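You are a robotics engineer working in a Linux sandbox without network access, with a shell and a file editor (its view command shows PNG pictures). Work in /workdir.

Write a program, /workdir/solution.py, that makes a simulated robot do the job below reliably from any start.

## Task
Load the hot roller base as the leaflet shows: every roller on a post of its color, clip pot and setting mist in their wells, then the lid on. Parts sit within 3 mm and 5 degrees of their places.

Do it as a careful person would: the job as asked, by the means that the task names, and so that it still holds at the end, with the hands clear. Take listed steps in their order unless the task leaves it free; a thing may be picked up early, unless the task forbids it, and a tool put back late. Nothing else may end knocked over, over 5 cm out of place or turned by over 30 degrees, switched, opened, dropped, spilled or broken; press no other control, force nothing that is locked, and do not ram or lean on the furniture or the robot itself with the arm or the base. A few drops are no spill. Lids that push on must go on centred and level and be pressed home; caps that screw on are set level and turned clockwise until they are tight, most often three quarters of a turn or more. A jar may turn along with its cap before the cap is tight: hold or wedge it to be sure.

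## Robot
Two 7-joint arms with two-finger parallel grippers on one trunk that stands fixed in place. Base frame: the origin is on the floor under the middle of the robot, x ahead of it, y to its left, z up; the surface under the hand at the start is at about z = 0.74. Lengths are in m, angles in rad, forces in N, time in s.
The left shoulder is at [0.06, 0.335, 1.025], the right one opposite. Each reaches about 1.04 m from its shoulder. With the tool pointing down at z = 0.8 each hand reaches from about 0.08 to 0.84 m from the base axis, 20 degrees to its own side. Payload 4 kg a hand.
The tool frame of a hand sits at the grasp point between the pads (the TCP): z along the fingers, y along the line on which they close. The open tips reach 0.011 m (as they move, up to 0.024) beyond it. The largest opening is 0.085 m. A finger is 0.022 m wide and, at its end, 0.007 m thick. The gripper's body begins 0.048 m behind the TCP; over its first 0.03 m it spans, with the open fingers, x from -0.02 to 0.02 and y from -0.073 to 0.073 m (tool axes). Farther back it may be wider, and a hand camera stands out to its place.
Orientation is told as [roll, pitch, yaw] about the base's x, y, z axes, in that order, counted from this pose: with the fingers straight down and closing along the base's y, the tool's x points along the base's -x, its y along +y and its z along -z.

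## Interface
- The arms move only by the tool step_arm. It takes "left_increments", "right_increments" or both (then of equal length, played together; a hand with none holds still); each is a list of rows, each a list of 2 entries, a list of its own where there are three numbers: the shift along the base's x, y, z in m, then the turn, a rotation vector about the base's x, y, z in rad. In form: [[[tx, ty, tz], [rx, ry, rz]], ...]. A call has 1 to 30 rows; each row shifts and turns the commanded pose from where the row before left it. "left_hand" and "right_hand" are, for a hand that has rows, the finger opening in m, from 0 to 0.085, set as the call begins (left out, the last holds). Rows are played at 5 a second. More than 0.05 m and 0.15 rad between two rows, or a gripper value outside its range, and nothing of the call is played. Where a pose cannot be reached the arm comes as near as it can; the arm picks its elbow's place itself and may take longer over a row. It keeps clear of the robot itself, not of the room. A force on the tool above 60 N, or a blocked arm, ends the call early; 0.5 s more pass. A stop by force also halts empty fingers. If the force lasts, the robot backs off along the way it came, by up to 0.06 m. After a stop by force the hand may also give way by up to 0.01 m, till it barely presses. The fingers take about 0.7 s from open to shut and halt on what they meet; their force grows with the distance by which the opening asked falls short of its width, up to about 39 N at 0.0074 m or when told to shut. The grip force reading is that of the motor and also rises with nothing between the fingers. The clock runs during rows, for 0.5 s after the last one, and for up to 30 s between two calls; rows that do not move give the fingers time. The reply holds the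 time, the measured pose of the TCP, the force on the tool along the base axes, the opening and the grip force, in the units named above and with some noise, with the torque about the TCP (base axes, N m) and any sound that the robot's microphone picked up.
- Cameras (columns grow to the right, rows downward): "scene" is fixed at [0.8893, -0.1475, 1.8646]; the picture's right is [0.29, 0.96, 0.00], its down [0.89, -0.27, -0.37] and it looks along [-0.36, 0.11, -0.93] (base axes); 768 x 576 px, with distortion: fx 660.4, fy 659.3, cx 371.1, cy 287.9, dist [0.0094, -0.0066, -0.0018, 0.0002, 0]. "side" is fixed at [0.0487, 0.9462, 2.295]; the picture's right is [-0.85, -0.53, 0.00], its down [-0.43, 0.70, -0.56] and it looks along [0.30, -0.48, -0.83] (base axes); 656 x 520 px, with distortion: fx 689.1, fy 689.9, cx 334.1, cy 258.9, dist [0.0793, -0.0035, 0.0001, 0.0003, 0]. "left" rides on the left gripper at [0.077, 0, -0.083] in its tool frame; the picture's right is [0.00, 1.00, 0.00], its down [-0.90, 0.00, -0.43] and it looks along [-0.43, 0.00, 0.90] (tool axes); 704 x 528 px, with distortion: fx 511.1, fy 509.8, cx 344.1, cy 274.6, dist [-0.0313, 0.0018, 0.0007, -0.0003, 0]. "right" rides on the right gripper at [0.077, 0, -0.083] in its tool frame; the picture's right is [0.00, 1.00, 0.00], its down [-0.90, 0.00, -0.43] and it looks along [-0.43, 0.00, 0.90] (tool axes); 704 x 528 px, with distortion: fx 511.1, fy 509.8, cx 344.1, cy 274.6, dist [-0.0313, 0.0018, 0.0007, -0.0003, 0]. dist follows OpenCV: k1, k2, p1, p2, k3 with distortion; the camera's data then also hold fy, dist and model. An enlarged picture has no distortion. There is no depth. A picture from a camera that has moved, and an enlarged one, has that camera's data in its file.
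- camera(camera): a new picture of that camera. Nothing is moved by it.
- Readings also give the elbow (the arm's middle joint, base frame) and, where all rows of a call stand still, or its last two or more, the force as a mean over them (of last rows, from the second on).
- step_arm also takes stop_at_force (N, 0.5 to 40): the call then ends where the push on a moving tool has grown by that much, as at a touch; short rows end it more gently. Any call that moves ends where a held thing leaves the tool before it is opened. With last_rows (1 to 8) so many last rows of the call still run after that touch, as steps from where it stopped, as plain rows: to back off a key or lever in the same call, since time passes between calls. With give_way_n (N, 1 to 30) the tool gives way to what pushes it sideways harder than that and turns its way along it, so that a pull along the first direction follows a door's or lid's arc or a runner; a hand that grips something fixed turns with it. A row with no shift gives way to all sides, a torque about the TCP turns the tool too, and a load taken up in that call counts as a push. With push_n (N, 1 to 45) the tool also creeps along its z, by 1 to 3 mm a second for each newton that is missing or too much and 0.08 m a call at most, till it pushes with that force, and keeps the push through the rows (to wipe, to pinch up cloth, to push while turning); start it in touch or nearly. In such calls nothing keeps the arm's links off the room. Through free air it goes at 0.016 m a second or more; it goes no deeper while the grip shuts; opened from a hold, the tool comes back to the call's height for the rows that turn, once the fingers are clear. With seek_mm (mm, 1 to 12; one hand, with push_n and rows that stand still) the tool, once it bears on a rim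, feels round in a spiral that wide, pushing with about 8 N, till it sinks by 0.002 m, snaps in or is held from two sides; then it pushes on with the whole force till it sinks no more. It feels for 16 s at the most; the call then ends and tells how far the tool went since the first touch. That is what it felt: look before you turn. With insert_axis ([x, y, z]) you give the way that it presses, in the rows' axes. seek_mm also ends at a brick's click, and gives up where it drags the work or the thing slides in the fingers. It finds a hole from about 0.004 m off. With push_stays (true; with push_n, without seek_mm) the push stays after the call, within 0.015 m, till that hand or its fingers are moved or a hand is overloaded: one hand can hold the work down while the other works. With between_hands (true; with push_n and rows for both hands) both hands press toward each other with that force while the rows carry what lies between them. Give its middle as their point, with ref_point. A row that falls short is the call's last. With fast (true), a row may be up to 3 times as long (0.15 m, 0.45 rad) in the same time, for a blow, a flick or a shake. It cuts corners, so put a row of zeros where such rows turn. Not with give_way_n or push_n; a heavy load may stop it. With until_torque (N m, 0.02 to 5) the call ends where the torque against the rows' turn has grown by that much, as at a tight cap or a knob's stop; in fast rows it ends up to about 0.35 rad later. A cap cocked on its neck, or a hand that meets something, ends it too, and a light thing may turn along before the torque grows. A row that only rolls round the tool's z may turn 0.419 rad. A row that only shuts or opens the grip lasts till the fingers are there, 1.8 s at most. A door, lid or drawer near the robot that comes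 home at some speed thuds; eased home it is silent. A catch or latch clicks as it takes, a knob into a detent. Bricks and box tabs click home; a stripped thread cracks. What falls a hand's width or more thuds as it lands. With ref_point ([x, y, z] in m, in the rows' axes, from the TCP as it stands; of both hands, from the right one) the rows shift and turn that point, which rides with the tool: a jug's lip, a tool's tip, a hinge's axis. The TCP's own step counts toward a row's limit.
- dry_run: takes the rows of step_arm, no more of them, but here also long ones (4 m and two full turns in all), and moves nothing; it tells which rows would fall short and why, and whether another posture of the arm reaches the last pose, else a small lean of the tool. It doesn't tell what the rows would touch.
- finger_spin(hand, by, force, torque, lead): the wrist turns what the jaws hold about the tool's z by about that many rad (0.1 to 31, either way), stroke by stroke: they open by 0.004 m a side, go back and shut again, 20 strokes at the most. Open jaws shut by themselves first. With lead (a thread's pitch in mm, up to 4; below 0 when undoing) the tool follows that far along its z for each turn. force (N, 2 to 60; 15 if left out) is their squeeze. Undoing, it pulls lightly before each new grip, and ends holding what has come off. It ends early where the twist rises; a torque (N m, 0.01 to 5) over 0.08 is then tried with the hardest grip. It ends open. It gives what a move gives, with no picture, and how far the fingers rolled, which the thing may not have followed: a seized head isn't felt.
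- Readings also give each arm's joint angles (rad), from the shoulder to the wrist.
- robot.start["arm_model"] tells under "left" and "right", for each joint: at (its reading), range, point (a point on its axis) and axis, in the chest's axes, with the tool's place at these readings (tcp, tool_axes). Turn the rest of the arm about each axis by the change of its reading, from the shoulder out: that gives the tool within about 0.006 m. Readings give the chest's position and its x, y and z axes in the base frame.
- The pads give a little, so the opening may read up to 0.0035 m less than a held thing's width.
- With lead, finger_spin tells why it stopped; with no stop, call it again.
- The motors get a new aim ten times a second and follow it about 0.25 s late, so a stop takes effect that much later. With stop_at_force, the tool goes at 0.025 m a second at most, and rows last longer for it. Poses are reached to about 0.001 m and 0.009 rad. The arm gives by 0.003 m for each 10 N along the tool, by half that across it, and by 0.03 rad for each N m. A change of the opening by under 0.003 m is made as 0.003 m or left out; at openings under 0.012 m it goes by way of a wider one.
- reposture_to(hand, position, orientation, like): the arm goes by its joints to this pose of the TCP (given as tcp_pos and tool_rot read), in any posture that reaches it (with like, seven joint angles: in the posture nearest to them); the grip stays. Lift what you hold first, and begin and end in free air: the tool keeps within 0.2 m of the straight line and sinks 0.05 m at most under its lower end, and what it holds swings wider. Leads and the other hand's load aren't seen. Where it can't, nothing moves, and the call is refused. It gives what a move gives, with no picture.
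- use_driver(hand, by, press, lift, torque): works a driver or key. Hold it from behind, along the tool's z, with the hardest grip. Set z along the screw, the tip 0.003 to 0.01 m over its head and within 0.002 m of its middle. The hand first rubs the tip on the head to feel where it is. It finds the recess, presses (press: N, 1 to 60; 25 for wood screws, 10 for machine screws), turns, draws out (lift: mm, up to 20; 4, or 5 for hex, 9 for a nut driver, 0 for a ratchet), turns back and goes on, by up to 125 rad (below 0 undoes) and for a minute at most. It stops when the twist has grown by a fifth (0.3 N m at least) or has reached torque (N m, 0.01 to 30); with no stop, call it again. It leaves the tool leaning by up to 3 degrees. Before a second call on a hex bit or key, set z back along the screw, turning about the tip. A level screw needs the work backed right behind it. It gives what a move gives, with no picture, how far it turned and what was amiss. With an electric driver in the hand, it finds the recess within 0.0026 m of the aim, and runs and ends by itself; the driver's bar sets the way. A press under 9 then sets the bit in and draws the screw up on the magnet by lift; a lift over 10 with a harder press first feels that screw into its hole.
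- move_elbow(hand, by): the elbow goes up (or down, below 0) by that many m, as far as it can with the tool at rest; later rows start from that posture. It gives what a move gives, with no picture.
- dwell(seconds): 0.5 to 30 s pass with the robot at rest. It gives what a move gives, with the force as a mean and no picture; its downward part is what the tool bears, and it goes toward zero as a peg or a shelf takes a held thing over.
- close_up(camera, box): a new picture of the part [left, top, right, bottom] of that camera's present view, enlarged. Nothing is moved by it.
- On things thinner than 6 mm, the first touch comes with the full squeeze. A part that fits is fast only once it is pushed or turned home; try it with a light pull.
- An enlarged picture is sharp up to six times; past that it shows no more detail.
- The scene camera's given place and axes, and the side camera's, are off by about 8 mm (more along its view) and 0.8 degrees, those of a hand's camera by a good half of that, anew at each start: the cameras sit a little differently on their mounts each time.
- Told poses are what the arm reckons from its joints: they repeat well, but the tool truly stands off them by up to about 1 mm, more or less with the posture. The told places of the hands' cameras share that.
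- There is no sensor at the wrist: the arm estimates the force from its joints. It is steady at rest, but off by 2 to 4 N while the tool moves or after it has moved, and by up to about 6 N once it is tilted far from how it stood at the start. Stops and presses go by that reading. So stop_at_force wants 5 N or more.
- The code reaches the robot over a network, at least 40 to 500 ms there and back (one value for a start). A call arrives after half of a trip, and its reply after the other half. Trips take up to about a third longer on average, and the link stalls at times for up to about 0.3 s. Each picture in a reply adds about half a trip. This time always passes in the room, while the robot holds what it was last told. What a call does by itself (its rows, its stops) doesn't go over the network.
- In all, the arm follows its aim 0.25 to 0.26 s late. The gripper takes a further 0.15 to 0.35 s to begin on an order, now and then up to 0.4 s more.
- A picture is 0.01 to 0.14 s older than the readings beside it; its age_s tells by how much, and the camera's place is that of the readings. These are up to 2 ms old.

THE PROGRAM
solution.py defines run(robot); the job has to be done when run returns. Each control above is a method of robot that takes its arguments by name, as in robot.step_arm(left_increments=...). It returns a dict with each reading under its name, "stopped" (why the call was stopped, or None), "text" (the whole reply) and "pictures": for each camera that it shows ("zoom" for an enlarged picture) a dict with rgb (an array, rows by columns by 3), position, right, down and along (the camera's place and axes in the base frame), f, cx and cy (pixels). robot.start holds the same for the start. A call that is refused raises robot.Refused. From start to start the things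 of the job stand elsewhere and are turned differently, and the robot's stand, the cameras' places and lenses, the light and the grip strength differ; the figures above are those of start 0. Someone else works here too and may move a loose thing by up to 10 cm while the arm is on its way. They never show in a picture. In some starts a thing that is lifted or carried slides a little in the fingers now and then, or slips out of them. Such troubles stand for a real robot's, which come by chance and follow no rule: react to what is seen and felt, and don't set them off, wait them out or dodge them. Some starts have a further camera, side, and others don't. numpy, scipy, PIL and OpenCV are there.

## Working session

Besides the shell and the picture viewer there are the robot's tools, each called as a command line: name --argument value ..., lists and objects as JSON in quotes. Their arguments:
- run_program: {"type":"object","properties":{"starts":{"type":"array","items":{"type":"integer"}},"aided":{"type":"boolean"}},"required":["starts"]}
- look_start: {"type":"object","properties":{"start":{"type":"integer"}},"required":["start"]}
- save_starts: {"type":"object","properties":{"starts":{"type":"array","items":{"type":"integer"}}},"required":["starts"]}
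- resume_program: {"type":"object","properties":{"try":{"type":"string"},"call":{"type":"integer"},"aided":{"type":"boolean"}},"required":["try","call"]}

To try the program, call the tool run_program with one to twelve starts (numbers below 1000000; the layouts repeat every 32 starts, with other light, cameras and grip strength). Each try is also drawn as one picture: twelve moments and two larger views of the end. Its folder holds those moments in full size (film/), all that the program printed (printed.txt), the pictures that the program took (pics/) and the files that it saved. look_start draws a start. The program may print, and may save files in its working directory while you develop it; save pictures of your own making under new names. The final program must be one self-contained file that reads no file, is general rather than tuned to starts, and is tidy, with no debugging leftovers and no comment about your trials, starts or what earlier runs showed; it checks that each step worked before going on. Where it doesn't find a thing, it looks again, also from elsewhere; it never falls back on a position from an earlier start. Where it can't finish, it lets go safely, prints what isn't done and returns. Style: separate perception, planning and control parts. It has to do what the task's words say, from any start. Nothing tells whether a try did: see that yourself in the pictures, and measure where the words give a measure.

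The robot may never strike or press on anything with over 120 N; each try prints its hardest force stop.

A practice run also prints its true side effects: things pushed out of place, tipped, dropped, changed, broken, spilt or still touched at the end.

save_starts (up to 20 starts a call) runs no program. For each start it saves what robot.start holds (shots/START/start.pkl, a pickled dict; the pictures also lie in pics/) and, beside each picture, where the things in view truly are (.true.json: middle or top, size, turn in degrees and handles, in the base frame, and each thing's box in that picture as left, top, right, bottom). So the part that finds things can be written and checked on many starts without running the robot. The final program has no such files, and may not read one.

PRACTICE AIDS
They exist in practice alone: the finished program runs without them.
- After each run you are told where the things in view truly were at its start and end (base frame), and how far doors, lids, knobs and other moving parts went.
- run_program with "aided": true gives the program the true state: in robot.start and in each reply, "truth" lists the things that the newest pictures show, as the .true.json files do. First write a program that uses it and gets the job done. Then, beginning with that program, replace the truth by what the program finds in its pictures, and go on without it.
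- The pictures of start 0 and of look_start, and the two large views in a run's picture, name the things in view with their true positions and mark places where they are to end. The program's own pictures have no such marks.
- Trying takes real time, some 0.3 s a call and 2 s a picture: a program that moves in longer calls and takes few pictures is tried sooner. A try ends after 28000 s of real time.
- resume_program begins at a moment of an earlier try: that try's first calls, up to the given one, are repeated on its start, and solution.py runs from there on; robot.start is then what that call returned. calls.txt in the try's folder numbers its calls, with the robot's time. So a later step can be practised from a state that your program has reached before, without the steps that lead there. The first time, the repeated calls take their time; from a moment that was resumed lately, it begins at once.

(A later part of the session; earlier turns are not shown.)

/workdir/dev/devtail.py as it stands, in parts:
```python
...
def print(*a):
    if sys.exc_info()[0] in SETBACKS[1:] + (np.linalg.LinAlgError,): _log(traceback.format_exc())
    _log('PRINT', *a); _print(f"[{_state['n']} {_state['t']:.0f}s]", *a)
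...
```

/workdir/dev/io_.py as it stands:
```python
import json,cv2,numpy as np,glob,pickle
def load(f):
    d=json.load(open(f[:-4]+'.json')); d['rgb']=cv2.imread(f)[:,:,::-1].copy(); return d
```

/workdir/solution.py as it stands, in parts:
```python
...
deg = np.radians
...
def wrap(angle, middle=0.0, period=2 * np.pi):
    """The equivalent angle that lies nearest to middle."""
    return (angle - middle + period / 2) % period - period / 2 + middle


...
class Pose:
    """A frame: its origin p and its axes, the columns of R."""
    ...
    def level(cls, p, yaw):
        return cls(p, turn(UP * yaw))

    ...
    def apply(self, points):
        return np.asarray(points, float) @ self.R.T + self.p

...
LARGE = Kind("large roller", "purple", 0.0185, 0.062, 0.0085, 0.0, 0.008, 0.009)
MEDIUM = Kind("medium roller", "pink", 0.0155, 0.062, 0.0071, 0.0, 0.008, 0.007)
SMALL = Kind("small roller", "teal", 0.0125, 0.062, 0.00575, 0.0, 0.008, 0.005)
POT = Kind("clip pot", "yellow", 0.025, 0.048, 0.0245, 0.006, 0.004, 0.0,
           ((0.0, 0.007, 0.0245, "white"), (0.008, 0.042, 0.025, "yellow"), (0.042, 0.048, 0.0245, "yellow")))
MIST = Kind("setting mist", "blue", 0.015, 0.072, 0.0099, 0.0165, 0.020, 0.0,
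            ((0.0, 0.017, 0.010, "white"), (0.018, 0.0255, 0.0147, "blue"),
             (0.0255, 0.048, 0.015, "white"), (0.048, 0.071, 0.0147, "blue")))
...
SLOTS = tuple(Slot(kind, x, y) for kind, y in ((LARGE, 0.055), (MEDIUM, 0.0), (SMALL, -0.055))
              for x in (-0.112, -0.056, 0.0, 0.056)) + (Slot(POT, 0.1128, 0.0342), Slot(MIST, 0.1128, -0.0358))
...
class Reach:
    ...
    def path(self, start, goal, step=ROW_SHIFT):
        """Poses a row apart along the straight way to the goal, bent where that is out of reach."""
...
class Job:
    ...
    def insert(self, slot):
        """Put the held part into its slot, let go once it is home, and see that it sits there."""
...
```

run_program --starts '[200,201,202,203,204,205,206,207,208,209]'

```text
start 200: the program ran to its end; ended at 574 s after 404 calls; force stops 0; side effects: none; picture: runs/027_start200/film.png
truly, at the start (base frame, m): hot roller base middle [0.607, 0.179, 0.787], turned 174.0 degrees; large hot roller middle [0.687, 0.436, 0.775], turned -90.0 degrees; large hot roller middle [0.62, 0.501, 0.775], turned 16.0 degrees; large hot roller middle [0.748, 0.362, 0.775], turned 163.0 degrees; large hot roller middle [0.687, 0.552, 0.775], turned -90.0 degrees; medium hot roller middle [0.837, 0.452, 0.775], turned 177.0 degrees; medium hot roller middle [0.627, 0.378, 0.775], turned -90.0 degrees; medium hot roller middle [0.53, 0.353, 0.771], turned -47.0 degrees; medium hot roller middle [0.619, 0.436, 0.775], turned -173.0 degrees; small hot roller middle [0.541, 0.44, 0.771], turned -58.0 degrees; small hot roller middle [0.845, 0.314, 0.771], turned 123.0 degrees; small hot roller middle [0.543, 0.537, 0.771], turned -164.0 degrees; small hot roller middle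 [0.746, 0.541, 0.775], turned 142.0 degrees; clip pot middle [0.829, 0.524, 0.768], turned 125.0 degrees; setting mist middle [0.777, 0.419, 0.78], turned 55.0 degrees; roller set lid middle [0.693, -0.201, 0.794], turned 114.0 degrees
truly, at the end (base frame, m): hot roller base middle [0.607, 0.179, 0.787], turned 174.0 degrees; large hot roller middle [0.656, 0.119, 0.817], turned -120.0 degrees; large hot roller middle [0.545, 0.13, 0.817], turned -48.0 degrees; large hot roller middle [0.601, 0.124, 0.817], turned 139.0 degrees; large hot roller middle [0.712, 0.112, 0.817], turned -128.0 degrees; medium hot roller middle [0.55, 0.185, 0.817], turned 111.0 degrees; medium hot roller middle [0.663, 0.174, 0.817], turned -149.0 degrees; medium hot roller middle [0.607, 0.179, 0.817], turned -5.0 degrees; medium hot roller middle [0.719, 0.167, 0.817], turned 158.0 degrees; small hot roller middle [0.613, 0.234, 0.817], turned -85.0 degrees; small hot roller middle [0.556, 0.24, 0.817], turned 109.0 degrees; small hot roller middle [0.669, 0.228, 0.817], turned 158.0 degrees; small hot roller middle [0.724, 0.221, 0.817], turned 76.0 degrees; clip pot middle [0.49, 0.157, 0.798], turned 88.0 degrees; setting mist middle [0.497, 0.228, 0.81], turned 33.0 degrees; roller set lid middle [0.605, 0.178, 0.828], turned 174.0 degrees
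The base is loaded and the lid is on.

start 201: the program ran to its end; ended at 669 s after 458 calls; force stops 0; side effects: none; picture: runs/027_start201/film.png
truly, at the start (base frame, m): hot roller base middle [0.63, 0.024, 0.787], turned -91.0 degrees; large hot roller middle [0.478, 0.473, 0.771], turned 73.0 degrees; large hot roller middle [0.565, 0.464, 0.775], turned 122.0 degrees; large hot roller middle [0.643, 0.336, 0.775], turned 61.0 degrees; large hot roller middle [0.637, 0.452, 0.775], turned -90.0 degrees; medium hot roller middle [0.738, 0.289, 0.775], turned 47.0 degrees; medium hot roller middle [0.577, 0.278, 0.775], turned -90.0 degrees; medium hot roller middle [0.509, 0.379, 0.771], turned -14.0 degrees; medium hot roller middle [0.472, 0.278, 0.771], turned 161.0 degrees; small hot roller middle [0.576, 0.352, 0.775], turned 103.0 degrees; small hot roller middle [0.74, 0.471, 0.775], turned 157.0 degrees; small hot roller middle [0.637, 0.394, 0.775], turned -90.0 degrees; small hot roller middle [0.772, 0.208, 0.771], turned 177.0 degrees; clip pot middle [0.778, 0.366, 0.768], turned -41.0 degrees; setting mist middle [0.615, 0.218, 0.776], turned -104.0 degrees; roller set lid middle [0.598, -0.329, 0.794], turned -161.0 degrees
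truly, at the end (base frame, m): hot roller base middle [0.63, 0.024, 0.787], turned -91.0 degrees; large hot roller middle [0.685, 0.023, 0.817], turned 4.0 degrees; large hot roller middle [0.688, 0.135, 0.817], turned 90.0 degrees; large hot roller middle [0.684, -0.033, 0.817], turned -30.0 degrees; large hot roller middle [0.686, 0.078, 0.817], turned 176.0 degrees; medium hot roller middle [0.632, 0.136, 0.817], turned 32.0 degrees; medium hot roller middle [0.631, 0.08, 0.817], turned -128.0 degrees; medium hot roller middle [0.629, -0.033, 0.817], turned -21.0 degrees; medium hot roller middle [0.63, 0.025, 0.817], turned 155.0 degrees; small hot roller middle [0.575, 0.025, 0.817], turned 110.0 degrees; small hot roller middle [0.577, 0.138, 0.817], turned 124.0 degrees; small hot roller middle [0.576, 0.081, 0.817], turned -88.0 degrees; small hot roller middle [0.574, -0.031, 0.817], turned 141.0 degrees; clip pot middle [0.662, -0.09, 0.798], turned -164.0 degrees; setting mist middle [0.592, -0.089, 0.81], turned -121.0 degrees; roller set lid middle [0.63, 0.023, 0.828], turned -91.0 degrees
the clip pot: the left arm fell short of a pose; trying again
The base is loaded and the lid is on.

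start 202: the program ran to its end; ended at 678 s after 400 calls; force stops 0; side effects: none; picture: runs/027_start202/film.png
truly, at the start (base frame, m): hot roller base middle [0.525, 0.015, 0.787], turned 161.0 degrees; large hot roller middle [0.588, 0.293, 0.775], turned -160.0 degrees; large hot roller middle [0.421, 0.272, 0.771], turned -107.0 degrees; large hot roller middle [0.58, 0.205, 0.771], turned 164.0 degrees; large hot roller middle [0.587, 0.452, 0.775], turned -90.0 degrees; medium hot roller middle [0.647, 0.394, 0.775], turned -90.0 degrees; medium hot roller middle [0.563, 0.386, 0.775], turned -91.0 degrees; medium hot roller middle [0.527, 0.452, 0.775], turned -90.0 degrees; medium hot roller middle [0.51, 0.352, 0.775], turned -53.0 degrees; small hot roller middle [0.445, 0.41, 0.771], turned -156.0 degrees; small hot roller middle [0.654, 0.293, 0.775], turned -8.0 degrees; small hot roller middle [0.474, 0.458, 0.771], turned -173.0 degrees; small hot roller middle [0.71, 0.256, 0.775], turned 4.0 degrees; clip pot middle [0.725, 0.375, 0.768], turned 93.0 degrees; setting mist middle [0.643, 0.456, 0.78], turned -123.0 degrees; roller set lid middle [0.6, -0.313, 0.794], turned -81.0 degrees
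truly, at the end (base frame, m): hot roller base middle [0.525, 0.015, 0.787], turned 161.0 degrees; large hot roller middle [0.454, -0.019, 0.817], turned 164.0 degrees; large hot roller middle [0.507, -0.037, 0.817], turned 173.0 degrees; large hot roller middle [0.613, -0.074, 0.817], turned 140.0 degrees; large hot roller middle [0.56, -0.056, 0.817], turned -145.0 degrees; medium hot roller middle [0.631, -0.021, 0.817], turned 167.0 degrees; medium hot roller middle [0.525, 0.014, 0.817], turned -168.0 degrees; medium hot roller middle [0.578, -0.003, 0.817], turned -173.0 degrees; medium hot roller middle [0.471, 0.033, 0.817], turned -122.0 degrees; small hot roller middle [0.49, 0.086, 0.817], turned 123.0 degrees; small hot roller middle [0.596, 0.05, 0.817], turned -68.0 degrees; small hot roller middle [0.542, 0.067, 0.817], turned 142.0 degrees; small hot roller middle [0.649, 0.031, 0.817], turned -50.0 degrees; clip pot middle [0.407, 0.02, 0.798], turned 47.0 degrees; setting mist middle [0.429, 0.086, 0.81], turned -169.0 degrees; roller set lid middle [0.523, 0.015, 0.828], turned -19.0 degrees
The base is loaded and the lid is on.

start 203: the program ran to its end; ended at 555 s after 399 calls; force stops 0; side effects: none; picture: runs/027_start203/film.png
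truly, at the start (base frame, m): hot roller base middle [0.519, 0.098, 0.787], turned -133.0 degrees; large hot roller middle [0.519, 0.383, 0.775], turned -84.0 degrees; large hot roller middle [0.527, 0.444, 0.775], turned -90.0 degrees; large hot roller middle [0.647, 0.328, 0.775], turned -90.0 degrees; large hot roller middle [0.467, 0.493, 0.771], turned 92.0 degrees; medium hot roller middle [0.657, 0.385, 0.775], turned -105.0 degrees; medium hot roller middle [0.527, 0.328, 0.775], turned -90.0 degrees; medium hot roller middle [0.527, 0.502, 0.775], turned -90.0 degrees; medium hot roller middle [0.581, 0.363, 0.775], turned -9.0 degrees; small hot roller middle [0.446, 0.423, 0.771], turned -175.0 degrees; small hot roller middle [0.644, 0.479, 0.775], turned -93.0 degrees; small hot roller middle [0.443, 0.314, 0.771], turned 171.0 degrees; small hot roller middle [0.741, 0.499, 0.775], turned -123.0 degrees; clip pot middle [0.732, 0.43, 0.768], turned -96.0 degrees; setting mist middle [0.739, 0.342, 0.78], turned -33.0 degrees; roller set lid middle [0.535, -0.274, 0.794], turned -72.0 degrees
truly, at the end (base frame, m): hot roller base middle [0.519, 0.098, 0.787], turned -133.0 degrees; large hot roller middle [0.56, 0.06, 0.817], turned -34.0 degrees; large hot roller middle [0.598, 0.101, 0.817], turned -121.0 degrees; large hot roller middle [0.521, 0.019, 0.817], turned -133.0 degrees; large hot roller middle [0.637, 0.141, 0.817], turned 53.0 degrees; medium hot roller middle [0.558, 0.138, 0.817], turned -111.0 degrees; medium hot roller middle [0.481, 0.056, 0.817], turned -92.0 degrees; medium hot roller middle [0.597, 0.179, 0.817], turned -124.0 degrees; medium hot roller middle [0.519, 0.098, 0.817], turned -16.0 degrees; small hot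 roller middle [0.48, 0.135, 0.817], turned 112.0 degrees; small hot roller middle [0.557, 0.217, 0.817], turned -120.0 degrees; small hot roller middle [0.44, 0.095, 0.817], turned 101.0 degrees; small hot roller middle [0.518, 0.176, 0.817], turned -156.0 degrees; clip pot middle [0.466, -0.009, 0.798], turned -89.0 degrees; setting mist middle [0.416, 0.04, 0.81], turned -32.0 degrees; roller set lid middle [0.519, 0.097, 0.828], turned 47.0 degrees
The base is loaded and the lid is on.

start 204: the program ran to its end; ended at 554 s after 400 calls; force stops 0; side effects: none; picture: runs/027_start204/film.png
truly, at the start (base frame, m): hot roller base middle [0.565, 0.025, 0.787], turned 179.0 degrees; large hot roller middle [0.637, 0.336, 0.775], turned -90.0 degrees; large hot roller middle [0.634, 0.457, 0.775], turned 129.0 degrees; large hot roller middle [0.699, 0.265, 0.775], turned 9.0 degrees; large hot roller middle [0.489, 0.439, 0.771], turned -25.0 degrees; medium hot roller middle [0.65, 0.21, 0.771], turned -179.0 degrees; medium hot roller middle [0.49, 0.299, 0.771], turned -60.0 degrees; medium hot roller middle [0.577, 0.452, 0.775], turned -90.0 degrees; medium hot roller middle [0.637, 0.278, 0.775], turned -90.0 degrees; small hot roller middle [0.507, 0.358, 0.771], turned -65.0 degrees; small hot roller middle [0.706, 0.38, 0.775], turned -76.0 degrees; small hot roller middle [0.588, 0.333, 0.775], turned -44.0 degrees; small hot roller middle [0.713, 0.21, 0.771], turned 11.0 degrees; clip pot middle [0.763, 0.415, 0.768], turned -90.0 degrees; setting mist middle [0.757, 0.272, 0.78], turned -115.0 degrees; roller set lid middle [0.632, -0.284, 0.794], turned -90.0 degrees
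truly, at the end (base frame, m): hot roller base middle [0.565, 0.025, 0.787], turned 179.0 degrees; large hot roller middle [0.508, -0.029, 0.817], turned -89.0 degrees; large hot roller middle [0.676, -0.033, 0.817], turned 82.0 degrees; large hot roller middle [0.563, -0.03, 0.817], turned 9.0 degrees; large hot roller middle [0.62, -0.032, 0.817], turned -73.0 degrees; medium hot roller middle [0.564, 0.025, 0.817], turned 141.0 degrees; medium hot roller middle [0.509, 0.026, 0.817], turned -140.0 degrees; medium hot roller middle [0.621, 0.023, 0.817], turned -152.0 degrees; medium hot roller middle [0.677, 0.022, 0.817], turned -139.0 degrees; small hot roller middle [0.51, 0.082, 0.817], turned -113.0 degrees; small hot roller middle [0.678, 0.077, 0.817], turned -127.0 degrees; small hot roller middle [0.566, 0.079, 0.817], turned -91.0 degrees; small hot roller middle [0.622, 0.079, 0.817], turned -28.0 degrees; clip pot middle [0.451, -0.007, 0.798], turned -134.0 degrees; setting mist middle [0.452, 0.064, 0.81], turned -146.0 degrees; roller set lid middle [0.564, 0.025, 0.828], turned 178.0 degrees
The base is loaded and the lid is on.

start 205: the program ran to its end; ended at 730 s after 413 calls; force stops 0; side effects: none; picture: runs/027_start205/film.png
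truly, at the start (base frame, m): hot roller base middle [0.599, -0.143, 0.787], turned -172.0 degrees; large hot roller middle [0.523, 0.299, 0.771], turned 87.0 degrees; large hot roller middle [0.661, 0.34, 0.775], turned -96.0 degrees; large hot roller middle [0.747, 0.228, 0.775], turned -90.0 degrees; large hot roller middle [0.626, 0.403, 0.775], turned 122.0 degrees; medium hot roller middle [0.719, 0.353, 0.775], turned 153.0 degrees; medium hot roller middle [0.524, 0.236, 0.771], turned -40.0 degrees; medium hot roller middle [0.547, 0.402, 0.771], turned -167.0 degrees; medium hot roller middle [0.634, 0.232, 0.775], turned 37.0 degrees; small hot roller middle [0.627, 0.286, 0.775], turned -90.0 degrees; small hot roller middle [0.747, 0.402, 0.775], turned -90.0 degrees; small hot roller middle [0.557, 0.352, 0.771], turned 173.0 degrees; small hot roller middle [0.723, 0.287, 0.775], turned -19.0 degrees; clip pot middle [0.813, 0.365, 0.768], turned -90.0 degrees; setting mist middle [0.764, 0.161, 0.776], turned 10.0 degrees; roller set lid middle [0.708, -0.42, 0.794], turned -9.0 degrees
truly, at the end (base frame, m): hot roller base middle [0.599, -0.144, 0.787], turned -172.0 degrees; large hot roller middle [0.551, -0.207, 0.817], turned 63.0 degrees; large hot roller middle [0.662, -0.191, 0.817], turned -132.0 degrees; large hot roller middle [0.607, -0.199, 0.817], turned -100.0 degrees; large hot roller middle [0.718, -0.183, 0.817], turned 76.0 degrees; medium hot roller middle [0.71, -0.129, 0.817], turned 101.0 degrees; medium hot roller middle [0.599, -0.144, 0.817], turned -109.0 degrees; medium hot roller middle [0.544, -0.152, 0.817], turned 55.0 degrees; medium hot roller middle [0.655, -0.137, 0.817], turned 30.0 degrees; small hot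 roller middle [0.647, -0.082, 0.817], turned -120.0 degrees; small hot roller middle [0.536, -0.098, 0.817], turned -138.0 degrees; small hot roller middle [0.591, -0.09, 0.817], turned 132.0 degrees; small hot roller middle [0.703, -0.074, 0.817], turned -52.0 degrees; clip pot middle [0.492, -0.193, 0.798], turned -113.0 degrees; setting mist middle [0.483, -0.124, 0.81], turned -13.0 degrees; roller set lid middle [0.599, -0.142, 0.828], turned 8.0 degrees
the lid: it slipped out of the fingers; trying again
The base is loaded and the lid is on.

start 206: the program ran to its end; ended at 565 s after 402 calls; force stops 0; side effects: none; picture: runs/027_start206/film.png
truly, at the start (base frame, m): hot roller base middle [0.606, 0.002, 0.787], turned 23.0 degrees; large hot roller middle [0.687, 0.286, 0.775], turned -90.0 degrees; large hot roller middle [0.534, 0.432, 0.771], turned -51.0 degrees; large hot roller middle [0.818, 0.231, 0.775], turned -34.0 degrees; large hot roller middle [0.687, 0.402, 0.775], turned -90.0 degrees; medium hot roller middle [0.747, 0.344, 0.775], turned -90.0 degrees; medium hot roller middle [0.629, 0.25, 0.775], turned -152.0 degrees; medium hot roller middle [0.629, 0.411, 0.775], turned -1.0 degrees; medium hot roller middle [0.525, 0.231, 0.771], turned -4.0 degrees; small hot roller middle [0.576, 0.226, 0.771], turned 54.0 degrees; small hot roller middle [0.695, 0.341, 0.775], turned 136.0 degrees; small hot roller middle [0.522, 0.292, 0.771], turned 180.0 degrees; small hot roller middle [0.697, 0.229, 0.775], turned -77.0 degrees; clip pot middle [0.823, 0.407, 0.768], turned -150.0 degrees; setting mist middle [0.793, 0.305, 0.78], turned 2.0 degrees; roller set lid middle [0.72, -0.359, 0.794],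 turned -152.0 degrees
truly, at the end (base frame, m): hot roller base middle [0.606, 0.002, 0.787], turned 23.0 degrees; large hot roller middle [0.482, 0.009, 0.817], turned -43.0 degrees; large hot roller middle [0.637, 0.074, 0.817], turned -88.0 degrees; large hot roller middle [0.534, 0.031, 0.817], turned -20.0 degrees; large hot roller middle [0.585, 0.052, 0.817], turned -108.0 degrees; medium hot roller middle [0.504, -0.042, 0.817], turned -122.0 degrees; medium hot roller middle [0.658, 0.023, 0.817], turned 169.0 degrees; medium hot roller middle [0.607, 0.002, 0.817], turned -36.0 degrees; medium hot roller middle [0.554, -0.02, 0.817], turned -43.0 degrees; small hot roller middle [0.577, -0.071, 0.817], turned 27.0 degrees; small hot roller middle [0.628, -0.049, 0.817], turned 101.0 degrees; small hot roller middle [0.524, -0.093, 0.817], turned 143.0 degrees; small hot roller middle [0.68, -0.027, 0.817], turned -98.0 degrees; clip pot middle [0.697, 0.078, 0.798], turned -142.0 degrees; setting mist middle [0.725, 0.013, 0.81], turned 14.0 degrees; roller set lid middle [0.607, 0.002, 0.828], turned -157.0 degrees
The base is loaded and the lid is on.

start 207: the program ran to its end; ended at 630 s after 401 calls; force stops 0; side effects: none; picture: runs/027_start207/film.png
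truly, at the start (base frame, m): hot roller base middle [0.557, -0.141, 0.787], turned 6.0 degrees; large hot roller middle [0.558, 0.282, 0.775], turned 82.0 degrees; large hot roller middle [0.452, 0.231, 0.771], turned 45.0 degrees; large hot roller middle [0.616, 0.115, 0.771], turned 87.0 degrees; large hot roller middle [0.47, 0.31, 0.771], turned -94.0 degrees; medium hot roller middle [0.647, 0.294, 0.775], turned -90.0 degrees; medium hot roller middle [0.514, 0.186, 0.775], turned -60.0 degrees; medium hot roller middle [0.52, 0.37, 0.775], turned -51.0 degrees; medium hot roller middle [0.587, 0.178, 0.775], turned -90.0 degrees; small hot roller middle [0.458, 0.377, 0.771], turned -152.0 degrees; small hot roller middle [0.731, 0.193, 0.775], turned 46.0 degrees; small hot roller middle [0.582, 0.337, 0.775], turned -58.0 degrees; small hot roller middle [0.706, 0.105, 0.771], turned 121.0 degrees; clip pot middle [0.713, 0.315, 0.768], turned -90.0 degrees; setting mist middle [0.639, 0.24, 0.78], turned -157.0 degrees; roller set lid middle [0.539, -0.438, 0.794], turned -151.0 degrees
truly, at the end (base frame, m): hot roller base middle [0.557, -0.141, 0.787], turned 6.0 degrees; large hot roller middle [0.551, -0.087, 0.817], turned 69.0 degrees; large hot roller middle [0.44, -0.098, 0.817], turned 1.0 degrees; large hot roller middle [0.607, -0.082, 0.817], turned 71.0 degrees; large hot roller middle [0.495, -0.093, 0.817], turned -145.0 degrees; medium hot roller middle [0.502, -0.147, 0.817], turned -79.0 degrees; medium hot roller middle [0.557, -0.142, 0.817], turned -85.0 degrees; medium hot roller middle [0.445, -0.153, 0.817], turned -101.0 degrees; medium hot roller middle [0.613, -0.136, 0.817], turned -136.0 degrees; small hot roller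 middle [0.451, -0.208, 0.817], turned 113.0 degrees; small hot roller middle [0.619, -0.191, 0.817], turned 10.0 degrees; small hot roller middle [0.507, -0.202, 0.817], turned -108.0 degrees; small hot roller middle [0.563, -0.197, 0.817], turned 93.0 degrees; clip pot middle [0.666, -0.096, 0.798], turned -94.0 degrees; setting mist middle [0.672, -0.165, 0.81], turned -157.0 degrees; roller set lid middle [0.557, -0.141, 0.828], turned -174.0 degrees
The base is loaded and the lid is on.

start 208: the program ran to its end; ended at 545 s after 393 calls; force stops 0; side effects: none; picture: runs/027_start208/film.png
truly, at the start (base frame, m): hot roller base middle [0.61, -0.005, 0.787], turned -161.0 degrees; large hot roller middle [0.687, 0.336, 0.775], turned -90.0 degrees; large hot roller middle [0.57, 0.475, 0.771], turned -131.0 degrees; large hot roller middle [0.613, 0.221, 0.771], turned 174.0 degrees; large hot roller middle [0.553, 0.331, 0.771], turned 26.0 degrees; medium hot roller middle [0.73, 0.432, 0.775], turned -19.0 degrees; medium hot roller middle [0.533, 0.254, 0.771], turned -29.0 degrees; medium hot roller middle [0.687, 0.269, 0.775], turned 115.0 degrees; medium hot roller middle [0.639, 0.399, 0.775], turned 79.0 degrees; small hot roller middle [0.627, 0.336, 0.775], turned -90.0 degrees; small hot roller middle [0.801, 0.258, 0.775], turned -59.0 degrees; small hot roller middle [0.556, 0.402, 0.771], turned -90.0 degrees; small hot roller middle [0.779, 0.33, 0.775], turned 20.0 degrees; clip pot middle [0.817, 0.439, 0.768], turned 51.0 degrees; setting mist middle [0.837, 0.357, 0.78], turned -164.0 degrees; roller set lid middle [0.66, -0.404, 0.794], turned 174.0 degrees
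truly, at the end (base frame, m): hot roller base middle [0.61, -0.005, 0.787], turned -161.0 degrees; large hot roller middle [0.734, -0.021, 0.817], turned -118.0 degrees; large hot roller middle [0.628, -0.057, 0.817], turned -165.0 degrees; large hot roller middle [0.681, -0.039, 0.817], turned 170.0 degrees; large hot roller middle [0.575, -0.076, 0.817], turned 8.0 degrees; medium hot roller middle [0.664, 0.013, 0.817], turned -55.0 degrees; medium hot roller middle [0.557, -0.023, 0.817], turned -49.0 degrees; medium hot roller middle [0.717, 0.031, 0.817], turned 87.0 degrees; medium hot roller middle [0.61, -0.005, 0.817], turned 56.0 degrees; small hot roller middle [0.699, 0.083, 0.817], turned -116.0 degrees; small hot roller middle [0.593, 0.047, 0.817], turned -81.0 degrees; small hot roller middle [0.645, 0.066, 0.817], turned -123.0 degrees; small hot roller middle [0.539, 0.029, 0.817], turned -14.0 degrees; clip pot middle [0.514, -0.073, 0.798], turned 31.0 degrees; setting mist middle [0.491, -0.008, 0.81], turned 166.0 degrees; roller set lid middle [0.61, -0.005, 0.828], turned -161.0 degrees
The base is loaded and the lid is on.

start 209: the program ran to its end; ended at 626 s after 402 calls; force stops 0; side effects: none; picture: runs/027_start209/film.png
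truly, at the start (base frame, m): hot roller base middle [0.62, 0.072, 0.787], turned -89.0 degrees; large hot roller middle [0.637, 0.386, 0.775], turned -90.0 degrees; large hot roller middle [0.577, 0.444, 0.775], turned -90.0 degrees; large hot roller middle [0.794, 0.267, 0.771], turned 75.0 degrees; large hot roller middle [0.487, 0.508, 0.771], turned 141.0 degrees; medium hot roller middle [0.763, 0.468, 0.775], turned 148.0 degrees; medium hot roller middle [0.481, 0.315, 0.771], turned -99.0 degrees; medium hot roller middle [0.498, 0.38, 0.771], turned 106.0 degrees; medium hot roller middle [0.559, 0.336, 0.775], turned -69.0 degrees; small hot roller middle [0.577, 0.386, 0.775], turned -90.0 degrees; small hot roller middle [0.721, 0.394, 0.775], turned 59.0 degrees; small hot roller middle [0.613, 0.508, 0.775], turned 120.0 degrees; small hot roller middle [0.728, 0.305, 0.775], turned -36.0 degrees; clip pot middle [0.668, 0.327, 0.768], turned 0.0 degrees; setting mist middle [0.792, 0.521, 0.78], turned -5.0 degrees; roller set lid middle [0.583, -0.28, 0.794], turned -107.0 degrees
truly, at the end (base frame, m): hot roller base middle [0.62, 0.072, 0.787], turned -89.0 degrees; large hot roller middle [0.675, 0.073, 0.817], turned -124.0 degrees; large hot roller middle [0.673, 0.129, 0.817], turned 175.0 degrees; large hot roller middle [0.672, 0.185, 0.817], turned 26.0 degrees; large hot roller middle [0.676, 0.017, 0.817], turned 92.0 degrees; medium hot roller middle [0.621, 0.016, 0.817], turned 108.0 degrees; medium hot roller middle [0.618, 0.128, 0.817], turned -117.0 degrees; medium hot roller middle [0.617, 0.184, 0.817], turned 95.0 degrees; medium hot roller middle [0.62, 0.072, 0.817], turned -149.0 degrees; small hot roller middle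 [0.561, 0.182, 0.817], turned -113.0 degrees; small hot roller middle [0.565, 0.07, 0.817], turned 25.0 degrees; small hot roller middle [0.566, 0.015, 0.817], turned 71.0 degrees; small hot roller middle [0.563, 0.126, 0.817], turned -56.0 degrees; clip pot middle [0.657, -0.039, 0.798], turned -91.0 degrees; setting mist middle [0.587, -0.042, 0.81], turned -105.0 degrees; roller set lid middle [0.619, 0.072, 0.828], turned -89.0 degrees
The base is loaded and the lid is on.
```

```bash
cd /workdir; md5sum solution.py; ls runs/027_start200 runs/027_start200/film; ls runs/027_start200/pics | grep -c true; cat > dev/judge.py <<'EOF'
import sys; sys.path.insert(0,'/workdir/dev')
from lib import *
# base x y yaw | 4 large, 4 medium, 4 small, pot, mist (x y) | lid x y yaw ; mm and degrees
R={200:"607 179 174|656 119 545 130 601 124 712 112 550 185 663 174 607 179 719 167 613 234 556 240 669 228 724 221 490 157 497 228|605 178 174",
201:"630 24 -91|685 23 688 135 684 -33 686 78 632 136 631 80 629 -33 630 25 575 25 577 138 576 81 574 -31 662 -90 592 -89|630 23 -91",
202:"525 15 161|454 -19 507 -37 613 -74 560 -56 631 -21 525 14 578 -3 471 33 490 86 596 50 542 67 649 31 407 20 429 86|523 15 -19",
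203:"519 98 -133|560 60 598 101 521 19 637 141 558 138 481 56 597 179 519 98 480 135 557 217 440 95 518 176 466 -9 416 40|519 97 47",
204:"565 25 179|508 -29 676 -33 563 -30 620 -32 564 25 509 26 621 23 677 22 510 82 678 77 566 79 622 79 451 -7 452 64|564 25 178",
205:"599 -144 -172|551 -207 662 -191 607 -199 718 -183 710 -129 599 -144 544 -152 655 -137 647 -82 536 -98 591 -90 703 -74 492 -193 483 -124|599 -142 8",
206:"606 2 23|482 9 637 74 534 31 585 52 504 -42 658 23 607 2 554 -20 577 -71 628 -49 524 -93 680 -27 697 78 725 13|607 2 -157",
207:"557 -141 6|551 -87 440 -98 607 -82 495 -93 502 -147 557 -142 445 -153 613 -136 451 -208 619 -191 507 -202 563 -197 666 -96 672 -165|557 -141 -174",
208:"610 -5 -161|734 -21 628 -57 681 -39 575 -76 664 13 557 -23 717 31 610 -5 699 83 593 47 645 66 539 29 514 -73 491 -8|610 -5 -161",
209:"620 72 -89|675 73 673 129 672 185 676 17 621 16 618 128 617 184 620 72 561 182 565 70 566 15 563 126 657 -39 587 -42|619 72 -89"}
kinds=[LARGE]*4+[MEDIUM]*4+[SMALL]*4+[POT,MIST]
for s,t in R.items():
    b,p,l=(np.array(x.split(),float) for x in t.split('|')); p=p.reshape(-1,2)
    base=Pose.level([*b[:2]/1000,0],deg(b[2]))
    sl=[min((x for x in SLOTS if x.kind is k),key=lambda x:np.linalg.norm(base.apply(x.mouth)[:2]*1000-q)) for k,q in zip(kinds,p)]
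    def res(x): return (Pose.level([*(b[:2]+x[:2])/1000,0],deg(b[2]+x[2])).apply([q.mouth for q in sl])[:,:2]*1000-p).ravel()
    x=least_squares(res,np.zeros(3),bounds=(-.5,.5)).x
    print(s,'slots',len(set(sl)),'worst part %.1f mm'%np.linalg.norm(res(x).reshape(-1,2),axis=1).max(),'lid %.1f mm'%np.linalg.norm(l[:2]-b[:2]-x[:2]),'(plain %.1f)'%np.linalg.norm(l[:2]-b[:2]),'%.0f deg'%wrap(l[2]-b[2],0,180))
EOF
python3 dev/judge.py; tail -45 runs/027_start205/calls.txt | paste - - - -
```

```text
df9dcf1e01644fba8d99f91ba8aea64b  solution.py
runs/027_start200:
calls.txt
film
film.png
pics
printed.txt
solution.py

runs/027_start200/film:
00_0s.png
01_35s.png
02_64s.png
03_89s.png
04_115s.png
05_145s.png
06_194s.png
07_243s.png
08_304s.png
09_378s.png
10_466s.png
11_574s.png
0
200 slots 14 worst part 1.7 mm lid 2.0 mm (plain 2.2) 0 deg
201 slots 14 worst part 1.1 mm lid 0.9 mm (plain 1.0) 0 deg
202 slots 14 worst part 1.1 mm lid 1.8 mm (plain 2.0) 0 deg
203 slots 14 worst part 1.3 mm lid 0.7 mm (plain 1.0) 0 deg
204 slots 14 worst part 1.1 mm lid 0.8 mm (plain 1.0) -1 deg
205 slots 14 worst part 0.7 mm lid 2.3 mm (plain 2.0) 0 deg
206 slots 14 worst part 0.9 mm lid 0.6 mm (plain 1.0) 0 deg
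207 slots 14 worst part 1.0 mm lid 0.5 mm (plain 0.0) 0 deg
208 slots 14 worst part 1.1 mm lid 0.2 mm (plain 0.0) 0 deg
209 slots 14 worst part 1.0 mm lid 0.7 mm (plain 1.0) 0 deg
369 649.8 s reposture_to	370 652.5 s step_arm	371 652.9 s camera	372 655.3 s step_arm
373 655.7 s camera	374 657.4 s step_arm	375 659.6 s step_arm	376 662.3 s step_arm
377 664.3 s step_arm	378 666.5 s step_arm	379 668.3 s step_arm	380 668.7 s camera
381 671.1 s step_arm	382 671.5 s camera	383 673.1 s step_arm	384 674.4 s step_arm
385 675.7 s step_arm	386 677.9 s step_arm	387 680.4 s step_arm	388 682.6 s step_arm
389 685.2 s step_arm	390 685.6 s camera	391 686.1 s camera	392 689.7 s step_arm
393 690.9 s step_arm	394 692.2 s step_arm	395 693.4 s step_arm	396 693.9 s camera
397 696.1 s step_arm	398 697.3 s step_arm	399 699.1 s step_arm	400 700.4 s step_arm
401 702.9 s step_arm	402 704.6 s step_arm	403 706.1 s step_arm	404 709.8 s reposture_to
405 711.5 s step_arm	406 712.0 s camera	407 717.0 s reposture_to	408 718.3 s step_arm
409 718.6 s camera	410 723.6 s reposture_to	411 724.9 s step_arm	412 725.2 s camera
413 730.3 s reposture_to			
```

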